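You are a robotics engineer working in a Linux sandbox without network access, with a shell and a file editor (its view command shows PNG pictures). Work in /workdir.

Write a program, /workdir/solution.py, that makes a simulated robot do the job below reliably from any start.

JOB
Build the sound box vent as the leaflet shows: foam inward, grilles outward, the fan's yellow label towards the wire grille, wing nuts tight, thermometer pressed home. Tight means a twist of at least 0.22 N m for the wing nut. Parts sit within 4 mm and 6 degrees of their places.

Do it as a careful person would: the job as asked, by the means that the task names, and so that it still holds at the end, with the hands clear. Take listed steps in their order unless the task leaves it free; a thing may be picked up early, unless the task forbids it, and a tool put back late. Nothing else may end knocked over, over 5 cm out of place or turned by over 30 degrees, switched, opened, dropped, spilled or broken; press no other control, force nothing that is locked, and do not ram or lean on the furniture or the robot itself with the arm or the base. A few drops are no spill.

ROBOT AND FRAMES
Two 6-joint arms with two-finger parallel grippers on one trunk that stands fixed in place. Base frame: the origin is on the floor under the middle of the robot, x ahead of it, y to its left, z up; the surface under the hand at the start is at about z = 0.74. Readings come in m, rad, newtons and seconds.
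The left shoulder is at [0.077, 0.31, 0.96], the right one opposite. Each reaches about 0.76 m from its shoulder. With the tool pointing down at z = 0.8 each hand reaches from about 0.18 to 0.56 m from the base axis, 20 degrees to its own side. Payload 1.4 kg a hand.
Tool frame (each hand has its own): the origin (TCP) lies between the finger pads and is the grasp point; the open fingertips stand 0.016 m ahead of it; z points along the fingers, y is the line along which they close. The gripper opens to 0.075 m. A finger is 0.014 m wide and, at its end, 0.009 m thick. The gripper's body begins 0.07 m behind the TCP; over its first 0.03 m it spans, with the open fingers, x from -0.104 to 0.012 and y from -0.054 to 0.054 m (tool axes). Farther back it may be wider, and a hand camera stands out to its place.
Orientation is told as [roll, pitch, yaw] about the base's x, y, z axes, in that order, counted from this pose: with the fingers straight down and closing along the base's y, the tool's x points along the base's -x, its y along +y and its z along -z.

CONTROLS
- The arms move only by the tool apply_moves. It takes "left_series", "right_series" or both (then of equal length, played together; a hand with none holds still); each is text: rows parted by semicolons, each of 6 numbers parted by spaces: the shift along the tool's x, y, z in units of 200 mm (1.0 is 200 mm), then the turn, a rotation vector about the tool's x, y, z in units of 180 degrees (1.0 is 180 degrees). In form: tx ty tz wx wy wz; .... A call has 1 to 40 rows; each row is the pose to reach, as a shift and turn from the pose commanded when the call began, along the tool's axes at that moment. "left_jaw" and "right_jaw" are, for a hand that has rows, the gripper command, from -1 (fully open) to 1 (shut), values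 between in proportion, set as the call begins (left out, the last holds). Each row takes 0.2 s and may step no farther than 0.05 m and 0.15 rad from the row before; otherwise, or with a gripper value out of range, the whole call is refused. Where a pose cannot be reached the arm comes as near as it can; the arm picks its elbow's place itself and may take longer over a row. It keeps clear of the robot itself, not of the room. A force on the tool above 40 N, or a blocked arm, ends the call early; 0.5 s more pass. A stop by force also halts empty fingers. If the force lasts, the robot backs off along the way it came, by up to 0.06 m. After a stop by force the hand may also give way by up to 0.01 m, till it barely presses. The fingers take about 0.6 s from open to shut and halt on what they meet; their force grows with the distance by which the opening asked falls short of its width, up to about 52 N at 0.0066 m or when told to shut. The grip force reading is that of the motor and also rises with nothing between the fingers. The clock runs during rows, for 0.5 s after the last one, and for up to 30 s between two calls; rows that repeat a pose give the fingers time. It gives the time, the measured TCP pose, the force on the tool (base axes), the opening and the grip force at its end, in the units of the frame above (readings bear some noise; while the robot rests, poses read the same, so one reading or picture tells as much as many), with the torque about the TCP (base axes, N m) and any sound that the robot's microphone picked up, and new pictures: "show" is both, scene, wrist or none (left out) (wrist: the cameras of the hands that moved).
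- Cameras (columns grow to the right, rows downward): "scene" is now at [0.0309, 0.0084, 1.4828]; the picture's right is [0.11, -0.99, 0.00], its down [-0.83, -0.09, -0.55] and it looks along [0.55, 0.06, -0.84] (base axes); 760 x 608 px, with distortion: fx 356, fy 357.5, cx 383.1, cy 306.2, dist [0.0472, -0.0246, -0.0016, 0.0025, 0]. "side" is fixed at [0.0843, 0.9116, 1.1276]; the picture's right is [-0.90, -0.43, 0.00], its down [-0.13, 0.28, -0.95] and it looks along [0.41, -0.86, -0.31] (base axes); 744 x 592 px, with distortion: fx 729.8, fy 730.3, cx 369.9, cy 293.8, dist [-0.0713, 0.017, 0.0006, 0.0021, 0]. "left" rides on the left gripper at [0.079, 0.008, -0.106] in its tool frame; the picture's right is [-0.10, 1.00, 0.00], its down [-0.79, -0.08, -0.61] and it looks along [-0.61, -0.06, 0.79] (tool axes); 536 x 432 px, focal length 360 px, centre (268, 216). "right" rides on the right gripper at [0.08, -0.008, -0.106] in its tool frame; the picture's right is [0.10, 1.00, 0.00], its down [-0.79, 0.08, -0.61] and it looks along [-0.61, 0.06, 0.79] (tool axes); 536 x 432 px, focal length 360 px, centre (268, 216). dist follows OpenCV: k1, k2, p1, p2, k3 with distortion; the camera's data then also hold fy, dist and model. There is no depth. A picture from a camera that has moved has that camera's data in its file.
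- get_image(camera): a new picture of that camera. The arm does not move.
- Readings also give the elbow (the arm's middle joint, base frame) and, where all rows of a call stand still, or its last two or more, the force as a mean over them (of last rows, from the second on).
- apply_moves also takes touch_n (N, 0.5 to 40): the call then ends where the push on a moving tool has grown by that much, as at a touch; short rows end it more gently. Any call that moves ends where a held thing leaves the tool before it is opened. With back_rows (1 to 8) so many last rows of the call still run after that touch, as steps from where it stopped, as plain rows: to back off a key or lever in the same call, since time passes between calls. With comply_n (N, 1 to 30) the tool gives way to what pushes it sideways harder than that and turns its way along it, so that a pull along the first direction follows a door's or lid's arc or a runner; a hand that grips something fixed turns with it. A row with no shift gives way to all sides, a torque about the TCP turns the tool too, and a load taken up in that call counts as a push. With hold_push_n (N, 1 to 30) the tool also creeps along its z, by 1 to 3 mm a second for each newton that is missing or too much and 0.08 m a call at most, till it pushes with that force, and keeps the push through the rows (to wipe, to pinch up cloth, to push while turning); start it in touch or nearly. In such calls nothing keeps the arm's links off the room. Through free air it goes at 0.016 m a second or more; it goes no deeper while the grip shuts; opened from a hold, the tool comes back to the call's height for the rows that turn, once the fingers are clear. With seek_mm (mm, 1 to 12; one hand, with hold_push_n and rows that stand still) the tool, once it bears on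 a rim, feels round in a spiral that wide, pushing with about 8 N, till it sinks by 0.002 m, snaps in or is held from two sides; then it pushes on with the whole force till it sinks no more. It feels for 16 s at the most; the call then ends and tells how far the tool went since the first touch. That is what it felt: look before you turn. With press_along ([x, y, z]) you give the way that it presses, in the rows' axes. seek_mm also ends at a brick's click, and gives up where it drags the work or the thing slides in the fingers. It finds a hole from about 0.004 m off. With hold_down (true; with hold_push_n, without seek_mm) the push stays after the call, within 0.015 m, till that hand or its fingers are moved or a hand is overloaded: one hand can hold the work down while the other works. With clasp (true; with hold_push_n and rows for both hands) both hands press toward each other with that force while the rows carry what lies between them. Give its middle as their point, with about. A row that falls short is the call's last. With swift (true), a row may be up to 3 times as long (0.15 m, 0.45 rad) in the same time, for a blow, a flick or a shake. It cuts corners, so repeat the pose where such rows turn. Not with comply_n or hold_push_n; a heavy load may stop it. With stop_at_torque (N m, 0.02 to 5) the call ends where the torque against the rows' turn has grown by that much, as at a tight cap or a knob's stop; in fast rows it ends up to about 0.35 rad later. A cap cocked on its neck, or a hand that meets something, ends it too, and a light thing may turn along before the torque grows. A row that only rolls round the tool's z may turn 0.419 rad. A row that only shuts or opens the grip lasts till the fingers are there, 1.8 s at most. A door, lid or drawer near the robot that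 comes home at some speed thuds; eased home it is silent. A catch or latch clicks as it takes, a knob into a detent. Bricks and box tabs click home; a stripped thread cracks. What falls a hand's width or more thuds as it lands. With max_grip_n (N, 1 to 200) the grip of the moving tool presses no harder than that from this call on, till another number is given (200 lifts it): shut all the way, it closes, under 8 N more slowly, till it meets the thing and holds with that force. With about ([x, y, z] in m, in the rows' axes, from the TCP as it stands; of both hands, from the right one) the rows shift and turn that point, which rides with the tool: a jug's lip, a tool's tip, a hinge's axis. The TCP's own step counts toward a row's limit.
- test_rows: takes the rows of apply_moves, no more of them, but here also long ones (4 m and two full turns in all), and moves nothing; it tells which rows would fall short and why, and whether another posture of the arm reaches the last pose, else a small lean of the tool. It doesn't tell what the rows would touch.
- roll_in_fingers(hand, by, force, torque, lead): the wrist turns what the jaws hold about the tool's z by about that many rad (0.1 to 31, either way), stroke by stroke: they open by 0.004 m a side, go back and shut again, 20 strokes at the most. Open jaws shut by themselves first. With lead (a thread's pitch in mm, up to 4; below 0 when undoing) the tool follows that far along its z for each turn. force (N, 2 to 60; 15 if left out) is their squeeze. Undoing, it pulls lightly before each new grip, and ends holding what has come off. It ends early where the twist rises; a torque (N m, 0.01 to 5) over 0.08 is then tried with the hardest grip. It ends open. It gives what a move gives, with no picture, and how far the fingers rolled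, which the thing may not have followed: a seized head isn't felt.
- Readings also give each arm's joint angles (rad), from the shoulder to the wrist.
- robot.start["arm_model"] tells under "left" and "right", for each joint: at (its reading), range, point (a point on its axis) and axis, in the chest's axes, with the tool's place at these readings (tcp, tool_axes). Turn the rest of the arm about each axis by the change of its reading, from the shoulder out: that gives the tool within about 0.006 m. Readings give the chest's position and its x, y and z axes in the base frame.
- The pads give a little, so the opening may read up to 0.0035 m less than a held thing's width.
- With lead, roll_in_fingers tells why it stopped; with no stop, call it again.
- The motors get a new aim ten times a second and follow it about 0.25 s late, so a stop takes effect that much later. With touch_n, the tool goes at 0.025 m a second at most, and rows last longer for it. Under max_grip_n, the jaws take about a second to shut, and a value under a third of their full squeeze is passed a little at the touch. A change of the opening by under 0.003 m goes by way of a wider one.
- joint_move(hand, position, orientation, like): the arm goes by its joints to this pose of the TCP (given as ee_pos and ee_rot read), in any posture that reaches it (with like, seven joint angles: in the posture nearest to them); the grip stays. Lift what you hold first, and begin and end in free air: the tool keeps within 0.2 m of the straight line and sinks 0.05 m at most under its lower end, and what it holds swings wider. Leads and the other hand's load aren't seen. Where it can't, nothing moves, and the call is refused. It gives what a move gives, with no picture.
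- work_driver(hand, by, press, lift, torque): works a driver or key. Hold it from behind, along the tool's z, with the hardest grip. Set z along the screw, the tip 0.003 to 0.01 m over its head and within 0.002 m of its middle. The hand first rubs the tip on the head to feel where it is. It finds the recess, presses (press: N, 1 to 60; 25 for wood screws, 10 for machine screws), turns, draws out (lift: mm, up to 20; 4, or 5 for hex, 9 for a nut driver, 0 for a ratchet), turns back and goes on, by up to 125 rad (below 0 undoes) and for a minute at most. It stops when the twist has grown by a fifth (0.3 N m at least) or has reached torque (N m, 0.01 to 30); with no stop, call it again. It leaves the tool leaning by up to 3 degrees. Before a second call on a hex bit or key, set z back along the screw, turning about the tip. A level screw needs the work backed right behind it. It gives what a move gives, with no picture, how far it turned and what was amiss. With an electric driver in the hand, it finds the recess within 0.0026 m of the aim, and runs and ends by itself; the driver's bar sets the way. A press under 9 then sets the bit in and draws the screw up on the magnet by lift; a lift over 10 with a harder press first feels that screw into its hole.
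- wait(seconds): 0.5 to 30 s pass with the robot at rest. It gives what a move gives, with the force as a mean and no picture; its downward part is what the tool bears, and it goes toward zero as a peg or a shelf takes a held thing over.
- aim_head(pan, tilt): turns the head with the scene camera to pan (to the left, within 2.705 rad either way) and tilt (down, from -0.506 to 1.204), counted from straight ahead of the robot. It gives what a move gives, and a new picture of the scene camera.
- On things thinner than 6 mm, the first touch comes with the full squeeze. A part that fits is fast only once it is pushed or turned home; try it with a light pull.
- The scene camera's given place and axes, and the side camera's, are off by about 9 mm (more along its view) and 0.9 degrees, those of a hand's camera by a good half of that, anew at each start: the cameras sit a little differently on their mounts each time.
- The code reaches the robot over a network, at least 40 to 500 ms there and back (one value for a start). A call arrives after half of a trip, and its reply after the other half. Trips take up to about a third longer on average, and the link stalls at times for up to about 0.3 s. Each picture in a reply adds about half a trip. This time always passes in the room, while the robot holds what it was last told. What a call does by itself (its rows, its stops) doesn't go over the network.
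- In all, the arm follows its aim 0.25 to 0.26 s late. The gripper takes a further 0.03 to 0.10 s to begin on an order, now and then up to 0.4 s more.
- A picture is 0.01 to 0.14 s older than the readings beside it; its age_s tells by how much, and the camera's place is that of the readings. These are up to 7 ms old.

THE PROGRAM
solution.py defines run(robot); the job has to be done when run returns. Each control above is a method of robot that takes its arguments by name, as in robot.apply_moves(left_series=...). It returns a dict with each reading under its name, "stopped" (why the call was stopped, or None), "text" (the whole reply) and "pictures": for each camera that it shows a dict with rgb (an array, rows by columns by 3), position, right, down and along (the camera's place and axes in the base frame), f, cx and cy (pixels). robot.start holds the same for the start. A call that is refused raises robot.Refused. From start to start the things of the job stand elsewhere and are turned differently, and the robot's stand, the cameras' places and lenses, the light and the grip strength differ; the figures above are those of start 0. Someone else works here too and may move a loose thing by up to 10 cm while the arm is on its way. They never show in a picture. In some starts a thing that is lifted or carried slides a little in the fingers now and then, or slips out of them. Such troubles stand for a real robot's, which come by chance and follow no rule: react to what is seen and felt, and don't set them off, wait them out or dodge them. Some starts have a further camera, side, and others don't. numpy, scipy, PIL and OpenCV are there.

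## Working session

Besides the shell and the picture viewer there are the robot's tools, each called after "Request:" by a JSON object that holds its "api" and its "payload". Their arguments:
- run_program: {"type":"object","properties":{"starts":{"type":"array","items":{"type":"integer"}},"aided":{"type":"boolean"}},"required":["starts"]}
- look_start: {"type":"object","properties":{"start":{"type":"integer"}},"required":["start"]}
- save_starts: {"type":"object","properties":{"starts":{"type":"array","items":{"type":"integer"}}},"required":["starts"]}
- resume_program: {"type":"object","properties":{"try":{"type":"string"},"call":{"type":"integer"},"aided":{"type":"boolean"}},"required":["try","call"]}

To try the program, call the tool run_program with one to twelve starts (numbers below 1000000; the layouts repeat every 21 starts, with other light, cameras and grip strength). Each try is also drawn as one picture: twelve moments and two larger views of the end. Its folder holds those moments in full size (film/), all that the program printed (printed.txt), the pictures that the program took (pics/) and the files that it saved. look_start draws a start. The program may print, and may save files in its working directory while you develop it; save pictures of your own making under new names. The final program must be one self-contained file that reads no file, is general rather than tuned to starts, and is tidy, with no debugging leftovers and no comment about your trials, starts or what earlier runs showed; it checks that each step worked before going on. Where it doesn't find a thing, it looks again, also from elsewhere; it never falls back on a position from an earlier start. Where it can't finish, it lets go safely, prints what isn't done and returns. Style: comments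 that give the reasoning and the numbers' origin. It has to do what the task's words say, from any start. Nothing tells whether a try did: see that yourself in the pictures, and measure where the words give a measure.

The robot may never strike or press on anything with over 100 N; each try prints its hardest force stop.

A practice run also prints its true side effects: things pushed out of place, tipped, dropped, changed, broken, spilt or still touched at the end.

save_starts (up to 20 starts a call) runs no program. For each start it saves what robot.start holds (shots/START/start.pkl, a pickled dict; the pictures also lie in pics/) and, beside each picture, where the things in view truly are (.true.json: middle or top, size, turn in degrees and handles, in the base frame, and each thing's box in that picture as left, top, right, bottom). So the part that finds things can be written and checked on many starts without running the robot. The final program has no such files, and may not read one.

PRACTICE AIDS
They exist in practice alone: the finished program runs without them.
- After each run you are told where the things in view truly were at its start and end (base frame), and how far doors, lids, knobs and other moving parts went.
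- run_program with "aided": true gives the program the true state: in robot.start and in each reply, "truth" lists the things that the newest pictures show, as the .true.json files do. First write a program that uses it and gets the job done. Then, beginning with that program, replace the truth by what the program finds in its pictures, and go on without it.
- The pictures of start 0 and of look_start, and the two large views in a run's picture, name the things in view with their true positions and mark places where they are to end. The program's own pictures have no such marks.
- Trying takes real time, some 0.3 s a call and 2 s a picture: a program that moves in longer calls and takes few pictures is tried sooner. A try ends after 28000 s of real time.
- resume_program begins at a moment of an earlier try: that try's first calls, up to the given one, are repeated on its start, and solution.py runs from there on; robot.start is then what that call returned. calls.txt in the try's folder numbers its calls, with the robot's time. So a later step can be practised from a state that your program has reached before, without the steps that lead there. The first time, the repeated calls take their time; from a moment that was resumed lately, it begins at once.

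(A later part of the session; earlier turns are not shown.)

```bash
cd /workdir; ls; ls dev runs; wc -l dev/k*.py dev/xlog.py; cat mk.sh; cat dev/k0.py dev/k1.py
```

```text
dev
mk.sh
pics
runs
shots
solution.py
start0
tmp
dev:
base.py
crop.py
e1.py
e2.py
e3.py
e4.py
e5.py
e6.py
e7.py
e8.py
k0.py
k1.py
k2.py
k3.py
k4.py
k5.py
k6.py
k7.py
lib.py
mont.py
see.py
truth.py
xbot.py
xlog.py

runs:
003_start20
004_start0
005_start0
006_start13
006_start3
007_start4
008_start42
008_start43
008_start44
008_start45
008_start46
008_start47
008_start48
008_start49
008_start50
008_start51
008_start52
009_start47
010_start42
010_start47
011_start47
012_start47
  139 dev/k0.py
  448 dev/k1.py
   66 dev/k2.py
  269 dev/k3.py
  145 dev/k4.py
  127 dev/k5.py
  180 dev/k6.py
   49 dev/k7.py
   65 dev/xlog.py
 1488 total
#!/bin/bash
# mk.sh LAST [try call]
cd /workdir; cat dev/k[0-9].py dev/xlog.py > solution.py
echo "LAST = ${1:-99}" >> solution.py
if [ -n "$2" ]; then echo "RESUME = ('$2', $3)" >> solution.py; else echo "RESUME = None" >> solution.py; fi
python -c "import ast;ast.parse(open('solution.py').read())"
import collections
import functools
import itertools
import math

import cv2
import numpy as np
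from scipy.sparse.csgraph import dijkstra
from scipy.spatial import ConvexHull
from scipy.spatial.transform import Rotation

DEG = math.pi / 180
DOWN = np.diag([-1.0, 1.0, -1.0])
SIDE = {"left": 1.0, "right": -1.0}


def unit(v):
    v = np.asarray(v, float)
    return v / np.maximum(np.linalg.norm(v, axis=-1, keepdims=True), 1e-12)


def turn(axis, angle):
    """Rotation matrices about a coordinate axis (0, 1, 2), for any array of angles."""
    angle = np.asarray(angle, float)
    i, j = (axis + 1) % 3, (axis + 2) % 3
    R = np.zeros(angle.shape + (3, 3))
    R[..., axis, axis] = 1
    R[..., i, i] = R[..., j, j] = np.cos(angle)
    R[..., j, i] = np.sin(angle)
    R[..., i, j] = -R[..., j, i]
    return R


def rotvec(R):
    return Rotation.from_matrix(R).as_rotvec()


def pose(p=(0, 0, 0), R=None):
    p = np.asarray(p, float)
    R = np.eye(3) if R is None else np.asarray(R, float)
    T = np.zeros(np.broadcast_shapes(p.shape[:-1], R.shape[:-2]) + (4, 4))
    T[..., :3, :3], T[..., :3, 3], T[..., 3, 3] = R, p, 1
    return T


def flat_pose(x, y, z, yaw):
    return pose(np.stack(np.broadcast_arrays(x, y, z), -1), turn(2, yaw))


def up(height):
    return flat_pose(0, 0, height, 0)


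def inv(T):
    Rt = np.swapaxes(T[..., :3, :3], -1, -2)
    return pose(-(Rt @ T[..., :3, 3:])[..., 0], Rt)


def carry(T, P):
    """Points P (n, 3) moved by the pose or poses T."""
    return np.asarray(P, float) @ np.swapaxes(T[..., :3, :3], -1, -2) + (T[..., None, :3, 3] if np.ndim(P) > 1 else T[..., :3, 3])


def nudge(d):
    """The pose for a shift d[:3] and a rotation vector d[3:]."""
    d = np.asarray(d, float)
    return pose(d[..., :3], Rotation.from_rotvec(d[..., 3:]).as_matrix())


def gap(A, B):
    """Shift and rotation vector that lead from A to B, in A's axes."""
    D = inv(A) @ B
    return np.concatenate([D[..., :3, 3], rotvec(D[..., :3, :3])], -1)


def yaw_of(T):
    return math.atan2(T[1, 0], T[0, 0])


def wrap(a, period=2 * math.pi):
    return (a + period / 2) % period - period / 2


def tool_pose(p, pitch=0.0, yaw=0.0, roll=0.0):
    return pose(p, turn(2, yaw) @ turn(1, pitch) @ turn(0, roll) @ DOWN)


# Links and joint ranges as robot.start["arm_model"] gives them. The joint vector used here is
# (azimuth, shoulder, elbow, wrist pitch, wrist roll, tool spin), with the same signs for both arms.
UPPER, FORE, FORE_BEND = 0.264, math.hypot(0.245, 0.06), math.atan2(0.06, 0.245)
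WRIST, TCP_OFFSET = 0.074, np.array([0.044, 0.0, 0.1663])
JOINT_AXES = [2, 1, 1, 1, 0, 2]
Q_LOW = np.array([-2.5, -1.535, FORE_BEND + 0.05, -1.535, -1.535, -2.059])
Q_HIGH = np.array([2.5, 2.059, 3.054, 1.535, 1.535, 2.059])


def arm_root(hand):
    return np.array([0.06, 0.3 * SIDE[hand], 0.96])


def arm_links(hand, q):
    """Each link's pose on the one before it, and the tool's on the last, for joint vectors q."""
    q = np.asarray(q, float)
    return [pose(arm_root(hand), turn(2, q[..., 0])),
            pose([0.02, 0, 0], turn(1, q[..., 1])),
            pose([0, 0, UPPER], turn(1, q[..., 2] - math.pi / 2 - FORE_BEND)),
            pose([FORE, 0, 0], turn(1, q[..., 3] - math.pi / 2 + FORE_BEND)),
            pose([0, 0, -WRIST], turn(0, q[..., 4])),
            pose([0, 0, 0], turn(2, q[..., 5])),
            pose(DOWN @ TCP_OFFSET, DOWN)]


def chain(hand, q):
    return list(itertools.accumulate(arm_links(hand, q), np.matmul))


def fk(hand, q):
    return chain(hand, q)[-1]


def ik(hand, T, offsets=0.0):
    """Joint vectors (elbow up, less the offsets) for tool poses T, and the least room to a joint's end (rad)."""
    R = T[..., :3, :3]
    w = T[..., :3, 3] - R @ TCP_OFFSET - arm_root(hand)
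    az = np.arctan2(w[..., 1], w[..., 0])
    M = turn(2, -az) @ R @ DOWN
    tilt = np.arctan2(M[..., 0, 2], M[..., 2, 2])
    roll = -np.arcsin(np.clip(M[..., 1, 2], -1, 1))
    spin = np.arctan2(M[..., 1, 0], M[..., 1, 1])
    r = np.hypot(w[..., 0], w[..., 1]) - 0.02 + WRIST * np.sin(tilt)
    h = w[..., 2] + WRIST * np.cos(tilt)
    c = (r * r + h * h - UPPER ** 2 - FORE ** 2) / (2 * UPPER * FORE)
    fold = np.arccos(np.clip(c, -1, 1))
    q2 = np.arctan2(r, h) - np.arctan2(FORE * np.sin(fold), UPPER + FORE * np.cos(fold))
    q3 = fold + FORE_BEND
    q = np.stack([az, q2, q3, tilt - q2 - q3 + math.pi, roll, spin], -1) - offsets
    room = np.minimum(q - Q_LOW, Q_HIGH - q)
    room[..., 2] = np.minimum(0.4 * (q[..., 2] - FORE_BEND - 0.1) - np.maximum(c - 1, 0), Q_HIGH[2] - q3)
    return q, room.min(-1)


# ---------------------------------------------------------------------------------------------
# Shapes: every thing is a few convex solids, each of one material.

GREEN, WOOD, SLOT, DARK, BLUE, METAL, YELLOW, HOLE, PAPER, CHROME, OTHER = range(11)
MM = 1e-3


def box(material, x, y, z):
    """A solid between the given limits (mm); a single number is a size about zero."""
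    x, y, z = (v if isinstance(v, tuple) else (-v / 2, v / 2) for v in (x, y, z))
    return material, np.array([[a, b, c] for a in x for b in y for c in z], float)


def rod(material, diameter, span, at=(0, 0), axis=2, sides=16):
    """A cylinder along a coordinate axis, as a prism of the same mean width (mm)."""
    a = (np.arange(sides) + 0.5) * 2 * math.pi / sides
    r = diameter / 2 * (math.pi / sides) / math.sin(math.pi / sides)
    ring = np.stack([at[0] + r * np.cos(a), at[1] + r * np.sin(a)], 1)
    return material, np.vstack([np.insert(ring, axis, s, 1) for s in span])


class Shape:
    def __init__(self, *solids):
        planes, edges, faces, self.first = [], [], [], []
        self.solids = solids
        for material, corners in solids:
            hull = ConvexHull(corners * MM)
            eq = hull.equations
            self.first.append(sum(map(len, planes)))
            planes.append(eq[np.unique(eq.round(5), axis=0, return_index=True)[1]])
            for i, triangle in enumerate(hull.simplices):
                faces.append([*hull.points[triangle], eq[i, :3], [material] * 3])
                for k, j in enumerate(hull.neighbors[i]):
                    if j > i and eq[i, :3] @ eq[j, :3] < 0.9999:
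                        edges.append([*hull.points[np.delete(triangle, k)], eq[i, :3], eq[j, :3]])
        self.material = np.repeat([m for m, _ in solids], [len(p) for p in planes])
        self.planes, self.edges = np.vstack(planes), np.array(edges)
        self.corners = np.vstack([c for _, c in solids]) * MM
        self.centre = (self.corners.min(0) + self.corners.max(0)) / 2
        self.radius = np.linalg.norm(self.corners - self.centre, axis=1).max()
        self.faces = np.array(faces)
        # For keeping clear, each solid but the mere markings counts as the box around it.
        limits = np.array([(c.min(0), c.max(0)) for _, c in solids if np.ptp(c, axis=0).min() > 1.6]) * MM
        self.frames, self.halves = pose(limits.mean(1)), (limits[:, 1] - limits[:, 0]) / 2

    def spots(self):
        """Points strewn over the outside: place, normal, material, and the area each stands for."""
        f, n = self.faces, np.arange(520) + 0.5
        area = np.linalg.norm(np.cross(f[:, 1] - f[:, 0], f[:, 2] - f[:, 0]), axis=1) / 2
        # Small faces get more than their share, since they tell most about a pose.
        share = area ** 0.7 / (area ** 0.7).sum()
        pick = np.searchsorted(np.cumsum(share), n / len(n))
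        f, area = f[pick], (area / share / len(n))[pick]
        u, v = np.sqrt(n * 0.7548777 % 1)[:, None], (n * 0.5698403 % 1)[:, None]
        points = f[:, 0] + u * (f[:, 1] - f[:, 0] + v * (f[:, 2] - f[:, 1]))
        out = self.distance(points + 1e-5 * f[:, 3]) > 0
        return points[out], f[out, 3], f[out, 4, 0].astype(int), area[out]

    def moved(self, T):
        return [(material, carry(T, corners * MM) / MM) for material, corners in self.solids]

    def cast(self, origin, rays):
        """How far along each ray the shape is met (inf if not), and on which of its planes."""
        with np.errstate(divide="ignore", invalid="ignore"):
            slope = rays @ self.planes[:, :3].T
            t = -(self.planes[:, :3] @ origin + self.planes[:, 3]) / slope
        entry = np.where(slope < 0, t, -np.inf)
        enter = np.maximum.reduceat(entry, self.first, axis=1)
        leave = np.minimum.reduceat(np.where(slope >= 0, t, np.inf), self.first, axis=1)
        far = np.where((enter < leave) & (enter > 0), enter, np.inf).min(1)
        return far, (entry == far[:, None]).argmax(1)

    def distance(self, points):
        """Distance of points from the shape: below zero inside, and never overstated."""
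        return np.maximum.reduceat(points @ self.planes[:, :3].T + self.planes[:, 3], self.first, axis=-1).min(-1)


# ---------------------------------------------------------------------------------------------
# What is believed about the room: a tree of poses with one covariance (a Kalman filter).

def spread(xy, z, tilt, yaw):
    """Standard deviations of a pose, from millimetres and degrees."""
    return np.array([xy * MM, xy * MM, z * MM, tilt * DEG, tilt * DEG, yaw * DEG])


class Node:
    """A pose: the parent's, times a known part (read), times an estimated part (T)."""

    def __init__(self, world, name, parent=None, T=None, sigma=None, shape=None):
        self.world, self.name, self.shape, self.read = world, name, shape, np.eye(4)
        self.slots = np.arange(6) + len(world.cov)
        world.cov = np.pad(world.cov, (0, 6))
        world.nodes.append(self)
        self.put(parent, np.eye(4) if T is None else T, np.zeros(6) if sigma is None else sigma)

    def put(self, parent, T, sigma, level=False):
        self.parent, self.T = parent, np.array(T)
        self.world.cov[self.slots, :] = self.world.cov[:, self.slots] = 0
        self.loosen(sigma, level)

    def loosen(self, sigma, level=False):
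        """Add doubt, along the node's own axes or (level) along the base's."""
        R = np.kron(np.eye(2), self.pose[:3, :3].T if level else np.eye(3)) * sigma
        self.world.cov[np.ix_(self.slots, self.slots)] += R @ R.T

    def fade(self, keep, sigma):
        """Forget part of an error that comes and goes, such as play in the gears."""
        self.T = nudge(keep * gap(np.eye(4), self.T))
        self.world.cov[self.slots, :] *= keep
        self.world.cov[:, self.slots] *= keep
        self.loosen(sigma * math.sqrt(1 - keep ** 2))

    def hang(self, parent, sigma):
        """Make the node ride with another parent, where it stands now."""
        self.put(parent, inv(parent.pose) @ self.pose if parent else self.pose, sigma)

    @property
    def pose(self):
        return (self.parent.pose if self.parent else np.eye(4)) @ self.read @ self.T

    @property
    def line(self):
        return [self] + (self.parent.line if self.parent else [])


def soft(x):
    return 0.5 + 0.5 * np.tanh(x / 2)


class Picture:
    """A picture, its camera's node and, for each pixel, how well it suits each material."""

    def __init__(self, data, camera):
        self.camera, self.rgb = camera, cv2.GaussianBlur(data["rgb"].astype(np.float32), (0, 0), 0.6)
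        self.f = np.array([data["f"], data.get("fy", data["f"])])
        self.c = np.array([data["cx"], data["cy"]]) - 0.5
        self.dist = np.array(data.get("dist", np.zeros(5)))
        self.size = np.array(self.rgb.shape[1::-1])
        # Ratios of the colour channels tell the materials apart at any brightness; the limits lie
        # midway between the materials' mean ratios, which colour casts shift by about 0.06.
        logs = np.log(self.rgb + 8)
        bright, red, blue = logs.mean(2), logs[..., 0] - logs[..., 1], logs[..., 2] - logs[..., 1]
        suits = np.ones(red.shape + (OTHER + 1,), np.float32)
        suits[..., GREEN] = soft((-red - 0.12) / 0.025) * soft((0.02 - blue) / 0.03)
        suits[..., BLUE] = soft((-red - 0.12) / 0.03) * soft((blue - 0.15) / 0.03)
        suits[..., YELLOW] = soft((-blue - 0.75) / 0.07)
        glare = soft((self.rgb[..., 0] - 248) / 2)
        suits[..., WOOD] = soft((red - blue - 0.19 + 0.1 * glare) / 0.028) * soft((red + 0.03) / 0.025) * (1 - suits[..., YELLOW])
        grey = np.clip(1 - suits[..., [GREEN, BLUE, YELLOW, WOOD]].sum(2), 0, 1)
        suits[..., SLOT] = np.maximum(suits[..., WOOD], grey)
        suits[..., DARK] = np.maximum(grey * soft((math.log(88) - bright) / 0.09), soft((math.log(42) - bright) / 0.09))
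        suits[..., METAL] = grey * soft((bright - math.log(72)) / 0.12)
        suits[..., PAPER] = grey * soft((bright - math.log(150)) / 0.08)
        suits[..., CHROME] = np.maximum(grey, 0.35)
        self.suits = suits

    def pixels(self, points):
        """Pixels of points given in the camera's axes."""
        p = points[..., :2] / np.maximum(points[..., 2:], 1e-3)
        if self.dist.any():
            k1, k2, p1, p2, k3 = self.dist
            x, y = p[..., 0], p[..., 1]
            r2 = np.minimum(x * x + y * y, 2.5)
            k = 1 + r2 * (k1 + r2 * (k2 + r2 * k3))
            p = np.stack([x * k + 2 * p1 * x * y + p2 * (r2 + 2 * x * x),
                          y * k + 2 * p2 * x * y + p1 * (r2 + 2 * y * y)], -1)
        return p * self.f + self.c

    def project(self, points):
        return self.pixels(carry(inv(self.camera.pose), points))

    def rays(self, pixels):
        """Directions (base frame) through pixels, scaled to a depth of one."""
        p = np.concatenate([(pixels - self.c) / self.f, np.ones(pixels.shape[:-1] + (1,))], -1)
        for _ in range(4 * self.dist.any()):
            p[..., :2] += (pixels - self.pixels(p)) / self.f
        return p @ self.camera.pose[:3, :3].T

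    def inside(self, pixels, margin=3):
        return ((pixels > margin) & (pixels < self.size - 1 - margin)).all(-1)

    def suit(self, pixels, material):
        i = np.clip(np.rint(pixels), 0, self.size - 1).astype(int)
        return self.suits[i[..., 1], i[..., 0], material]


class World:
    def __init__(self):
        self.nodes, self.cov = [], np.zeros((0, 0))
        self.random = np.random.default_rng(0)

    def save(self):
        return self.cov.copy(), [(node.parent, node.T) for node in self.nodes]

    def restore(self, saved):
        self.cov = saved[0].copy()
        for node, (parent, T) in zip(self.nodes, saved[1]):
            node.parent, node.T = parent, T

    def cast(self, origin, rays, without=()):
        """For rays from one point: the depth, node number, material and normal of what they meet."""
        depth, who = np.full(len(rays), np.inf), np.full(len(rays), -1)
        material, normal = np.full(len(rays), OTHER), np.zeros((len(rays), 3))
        ways = unit(rays)
        for number, node in enumerate(self.nodes):
            if node.shape is None or node in without:
                continue
            T, shape = node.pose, node.shape
            middle = carry(T, shape.centre) - origin
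            reach = middle @ middle - shape.radius ** 2
            near = np.flatnonzero(ways @ middle > (math.sqrt(reach) if reach > 0 else -np.inf))
            if len(near):
                far, plane = shape.cast(carry(inv(T), origin), rays[near] @ T[:3, :3])
                hit = far < depth[near]
                near, plane = near[hit], plane[hit]
                depth[near], who[near], material[near] = far[hit], number, shape.material[plane]
                normal[near] = shape.planes[plane, :3] @ T[:3, :3].T
        return depth, who, material, normal

    def outline(self, picture, things, spacing):
        """Points on those edges of the things that the picture should show, and what lies either side."""
        C = picture.camera.pose
        ends, owner = [], []
        for thing in things:
            T, e = thing.pose, thing.shape.edges
            front = np.einsum("ij,ikj->ik", carry(inv(T), C[:3, 3]) - e[:, 0], e[:, 2:]) > 0
            crease = (e[:, 2] * e[:, 3]).sum(1) < 0.6
            e = e[(front[:, 0] != front[:, 1]) | (front.all(1) & crease)]
            ends.append(np.stack([carry(T, e[:, 0]), carry(T, e[:, 1])], 1))
            owner += [self.nodes.index(thing)] * len(e)
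        ends, owner = np.vstack(ends), np.array(owner)
        span = np.linalg.norm(np.diff(picture.project(ends), axis=1)[:, 0], axis=1)
        count = np.clip(np.ceil(span / spacing), 1, 40).astype(int)
        edge = np.repeat(np.arange(len(ends)), count)
        share = (np.arange(len(edge)) - np.repeat(np.cumsum(count) - count, count) + 0.5) / count[edge]
        way = ends[edge, 1] - ends[edge, 0]
        X = ends[edge, 0] + share[:, None] * way
        pixel, depth = picture.project(X), (X - C[:3, 3]) @ C[:3, 2]
        along = unit(picture.project(X + 1e-3 * way) - pixel)
        across = along[:, ::-1] * [1, -1]
        keep = picture.inside(pixel) & (depth > 0.03)
        s = dict(X=X, pixel=pixel, depth=depth, along=along, across=across, edge=edge, owner=owner[edge],
                 length=np.minimum(span / count, spacing)[edge])
        s = {k: v[keep] for k, v in s.items()}
        sides = s["pixel"] + np.array([-0.8, 0.8])[:, None, None] * s["across"]
        rays = picture.rays(sides)
        far, who, material, normal = (v.reshape((2, -1) + v.shape[1:]) for v in self.cast(C[:3, 3], rays.reshape(-1, 3)))
        step = far - s["depth"]
        seen = (step > -0.004 - 0.01 * s["depth"]).all(0) & (who == s["owner"]).any(0)
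        apart = (material[0] != material[1]) | ((normal[0] * normal[1]).sum(1) < 0.6) | (step.max(0) > 0.02)
        # An edge within one material, or before something unknown, often does not show.
        plain = np.where(material[0] == material[1], 0.25, np.where((material >= CHROME).any(0), 0.6, 1.0))
        s.update(material=material.T, up=normal[..., 2].T, plain=plain)
        return {k: v[seen & apart] for k, v in s.items()}

    def slopes(self, picture, s):
        """How many pixels each outline point moves across its edge for each unknown of the filter."""
        C = picture.camera.pose
        push = np.stack([((picture.project(s["X"] + 1e-5 * e) - s["pixel"]) * s["across"]).sum(1) for e in np.eye(3)], 1) * 1e5
        J = np.zeros((len(push), len(self.cov)))
        rides = {}
        for number in np.unique(s["owner"]):
            for node in self.nodes[number].line:
                rides[node] = rides.get(node, 0) + 1.0 * (s["owner"] == number)
        for node in picture.camera.line:
            rides[node] = rides.get(node, 0) - np.ones(len(push))
        for node, sign in rides.items():
            T = node.pose
            J[:, node.slots] = sign[:, None] * np.hstack([push @ T[:3, :3], np.cross(s["X"] - T[:3, 3], push) @ T[:3, :3]])
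        return J

    def shift(self, change):
        for node in self.nodes:
            if change[node.slots].any():
                node.T = node.T @ nudge(change[node.slots])


# Rough brightness of each material's upper faces; upright faces are about two thirds as bright.
SHADE = np.array([110, 180, 90, 50, 90, 0, 170, 55, 230, 0, 0])


def edge_peaks(picture, s, reach, most=6):
    """The likeliest places (pixels across the edge) and their strengths for each outline point."""
    offsets = np.arange(-2 * reach - 4, 2 * reach + 5) / 2
    line = s["pixel"][:, None] + offsets[:, None] * s["across"][:, None]
    tap = (s["along"] * s["length"][:, None] / 3)[:, None]
    profile = sum(cv2.remap(picture.rgb, (line + k * tap).astype(np.float32), None, cv2.INTER_CUBIC,
                            borderMode=cv2.BORDER_REPLICATE) for k in (-1, 0, 1)) / 3
    rise = (profile[:, 6:-2] - profile[:, 2:-6])
    steep = np.sqrt((rise ** 2).mean(2))
    level = (profile[:, 6:-2] + profile[:, 2:-6]).mean(2) / 2 + 30
    suits = [picture.suit(part, s["material"][:, k, None]) for k, part in enumerate((line[:, :-8], line[:, 8:]))]
    contrast = np.maximum(steep, 0.6 * np.sqrt(((profile[:, 8:] - profile[:, :-8]) ** 2).mean(2))) / level
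    strength = (1 - np.exp(-(contrast / 0.1) ** 2)) * (0.12 + 0.88 * suits[0]) * (0.12 + 0.88 * suits[1])
    shade = SHADE[s["material"]] * (0.67 + 0.33 * np.clip(s["up"], 0, 1))
    brighter = np.where(shade.min(1) > 0, np.log((shade[:, 1] + 1) / (shade[:, 0] + 1)), 0)
    wrong_way = rise.mean(2) * brighter[:, None] < 0
    strength *= np.where(wrong_way, np.exp(-(brighter[:, None] / 0.4) ** 2), 1) * picture.inside(line[:, 4:-4], 1)
    a, b, c = steep[:, :-2], steep[:, 1:-1], steep[:, 2:]
    strength = np.where((b >= a) & (b > c), strength[:, 1:-1], 0)
    place = offsets[5:-5] + 0.25 * (a - c) / np.minimum(a - 2 * b + c, -1e-6)
    best = np.argsort(-strength, axis=1)[:, :most]
    strength = np.take_along_axis(strength, best, 1)
    return np.where(strength > 0, np.take_along_axis(place, best, 1), 0), strength


def settle(A, places, strength, weight, z, widths):
    """Climb from the guesses z (whitened unknowns) to the nearest good matches; return them with scores."""
    for width in widths:
        w = strength * np.exp(-0.5 * ((places - (z @ A.T)[..., None]) / width) ** 2)
        total = w.sum(-1)
        trust = total / (total + 0.12) * weight / max(width, 1.0) ** 2
        target = (w * places).sum(-1) / (total + 1e-9)
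        H = (A.T * trust[:, None]) @ A + np.eye(A.shape[1])
        z = np.linalg.solve(H, ((trust * target) @ A)[..., None])[..., 0]
    w = (strength * np.exp(-0.5 * ((places - (z @ A.T)[..., None]) / widths[-1]) ** 2)).max(-1)
    return z, w, trust


def fit(world, picture, things, least=0.0, spacing=7, tries=48):
    """Match the things' edges to the picture and update the belief. Returns the share of the outline
    that was found; if that is under `least`, the belief stays as it was."""
    before = [node.T for node in world.nodes]
    values, vectors = np.linalg.eigh(world.cov)
    L = vectors[:, values > 1e-14] * np.sqrt(values[values > 1e-14])
    state, share = np.zeros(L.shape[1]), 0.0
    for stage in range(3):
        s = world.outline(picture, things, spacing)
        if s["length"].sum() < 30:
            share = 0.0
            break
        # Only the few directions that this picture depends on are searched.
        U, gains, V = np.linalg.svd(world.slopes(picture, s) @ L, full_matrices=False)
        V = V[gains > 0.05 * math.sqrt(len(U)) / 4]
        A = U[:, :len(V)] * gains[:len(V)]
        z0 = V @ state
        sigma = np.sqrt((A ** 2).sum(1).mean())
        reach = int(np.clip(2.5 * sigma + 4, 6, 45 if stage == 0 else 10 if stage == 1 else 6))
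        places, strength = edge_peaks(picture, s, reach)
        places = places + (A @ z0)[:, None]
        # Points of one edge share their errors (0.5 px of blur, 0.25 mm of shape), so long edges count less.
        run = np.bincount(s["edge"], s["length"])[s["edge"]]
        noise = 0.5 ** 2 + (0.25 * MM * picture.f[0] / s["depth"]) ** 2
        worth = s["plain"] * s["length"] / np.sqrt(12 * np.maximum(run, 12))
        if stage == 0:
            z = world.random.normal(size=(tries, len(V))) * np.linspace(0, 1.4, tries)[:, None]
            wide = np.geomspace(np.clip(sigma / 2, 1.5, 9), 1.2, 12)
        else:
            z, wide = z0[None], np.geomspace(2.5 if stage == 1 else 1.3, 1.0, 6)
        z, found, trust = settle(A, places, strength, worth / noise, z, wide)
        best = np.argmax(np.log(found + 0.12) @ worth - 0.5 * (z ** 2).sum(1))
        change = V.T @ z[best] - state
        world.shift(L @ change)
        state += change
        share = np.average(found[best], weights=s["plain"] * s["length"]) * (state @ state < 25 + 2 * len(V))
        world.last = dict(s, found=found[best], off=np.take_along_axis(places - (A @ z[best])[:, None], np.argmax(strength * np.exp(-0.5 * ((places - (A @ z[best])[:, None]) / 1.5) ** 2), 1)[:, None], 1)[:, 0], z=z[best])  # DEV
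    if share <= least:
        for node, T in zip(world.nodes, before):
            node.T = T
        return share
    B = L @ V.T
    world.cov -= B @ (np.eye(len(V)) - np.linalg.inv((A.T * trust[best]) @ A + np.eye(len(V)))) @ B.T
    return share


def backdrop(world, picture, thing, poses):
    """Depth, and the log-likelihood of each pixel without the thing, where it may show at these poses."""
    middle = carry(inv(picture.camera.pose), carry(poses, thing.shape.centre))
    reach = thing.shape.radius * picture.f[0] / np.maximum(middle[:, 2:], 0.08) * 1.5
    low = np.clip((picture.pixels(middle) - reach).min(0), 0, picture.size - 4).astype(int)
    high = np.clip((picture.pixels(middle) + reach).max(0), low + 3, picture.size).astype(int)
    step = int(max(1, math.sqrt(np.prod(high - low) / 15000)))
    grid = np.stack(np.meshgrid(*(np.arange(a, b, step) + (step - 1) / 2 for a, b in zip(low, high))), -1)
    hidden = [node for node in world.nodes if thing in node.line]
    depth, _, material, _ = world.cast(picture.camera.pose[:3, 3], picture.rays(grid.reshape(-1, 2)), hidden)
    depth, material = (np.kron(v.reshape(grid.shape[:2]), np.ones((step, step), int))[:high[1] - low[1], :high[0] - low[0]]
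                       for v in (depth, material))
    window = np.s_[low[1]:high[1], low[0]:high[0]]
    maps = np.zeros((2,) + picture.rgb.shape[:2], np.float32)
    suit = np.take_along_axis(picture.suits[window], material[..., None], 2)[..., 0]
    maps[0][window], maps[1][window] = depth, np.log(0.1 + np.where(material == OTHER, 0.45, suit))
    return maps


def likeness(picture, shape, poses, maps, thin=1):
    """For each pose: how much better the picture is explained with the shape there (summed over its
    pixels), how many pixels of it should show, and the share of them that suit their material."""
    points, normals, material, area = (v[::thin] for v in shape.spots)
    points, normals = points.astype(np.float32), normals.astype(np.float32)
    result = []
    for first in range(0, len(poses), 2000):
        T = (inv(picture.camera.pose) @ poses[first:first + 2000]).astype(np.float32)
        X = carry(T, points)
        facing = -(carry(inv(T), np.zeros(3)) @ -normals.T + (points * normals).sum(1))
        which, spot = np.nonzero((facing > 0) & (X[..., 2] > 0.03))
        X, facing = X[which, spot], facing[which, spot]
        pixel = picture.pixels(X)
        x, y = np.clip(np.rint(pixel), 0, picture.size - 1).astype(int).T
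        size = thin * area[spot] * facing * picture.f[0] ** 2 / X[:, 2] ** 3
        size *= picture.inside(pixel, 0) & (X[:, 2] < maps[0, y, x] + 0.006)
        suit = picture.suits[y, x, material[spot]]
        gain = np.where(np.isin(material[spot], (OTHER, HOLE)), 0, np.log(0.1 + suit) - maps[1, y, x])
        result.append([np.bincount(which, v * size, len(T)) for v in (gain, 1, suit)])
    gain, size, suited = np.hstack(result)
    return gain, size, suited / np.maximum(size, 1)


def hunt(world, picture, thing, poses, sigma, keep=3, bonus=0.0, twins=()):
    """Find a thing among many guessed poses: rank them by colour, then match the best by their edges,
    and last the poses that look nearly the same (twins: turns about its middle, in degrees).
    The belief is updated with the best match, whose merit is returned: about 1 or more if it is there."""
    shape, maps = thing.shape, backdrop(world, picture, thing, poses)
    gain, size, _ = likeness(picture, shape, poses, maps, 3 if len(poses) > 3000 else 1)
    fullest = max(size[gain.argmax()], 30)
    bonus = np.broadcast_to(bonus, len(poses))
    rank = gain + bonus * fullest
    marks = carry(poses, shape.centre + 0.6 * shape.radius * np.eye(3))
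    start, results = world.save(), []

    def match(T, extra):
        thing.put(None, T, sigma, level=True)
        share = fit(world, picture, [thing], tries=16)
        colour, seen, _ = likeness(picture, shape, thing.pose[None], maps)
        merit = (colour[0] + 4 * (share - 0.25) * seen[0]) / (seen[0] + 0.3 * fullest)
        results.append((merit + extra, extra, thing.pose, world.save(), (share, colour[0], seen[0])))
        world.restore(start)

    for _ in range(keep):
        k = rank.argmax()
        if np.isfinite(rank[k]):
            rank[np.linalg.norm(marks - marks[k], axis=2).max(1) < 0.25 * shape.radius + 0.006] = -np.inf
            T = poses[k]
            for scale in (1.2, 0.6):
                d = world.random.normal(size=(120, 3)) * sigma[[0, 1, 5]] * np.linspace(0, scale, 120)[:, None]
                near = pose(T[:3, 3] + d * [1, 1, 0], turn(2, d[:, 2]) @ T[:3, :3])
                T = near[likeness(picture, shape, near, maps)[0].argmax()]
            match(T, bonus[k])
    _, extra, T = max(results, key=lambda r: r[0])[:3]
    for angle in twins:
        middle = pose(carry(T, shape.centre))
        match(middle @ pose(R=turn(2, angle * DEG)) @ inv(middle) @ T, extra)
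    best = max(results, key=lambda r: r[0])
    world.restore(best[3])
    world.note = best[4], [round(r[0], 2) for r in results]  # DEV
    return best[0] - best[1]
```

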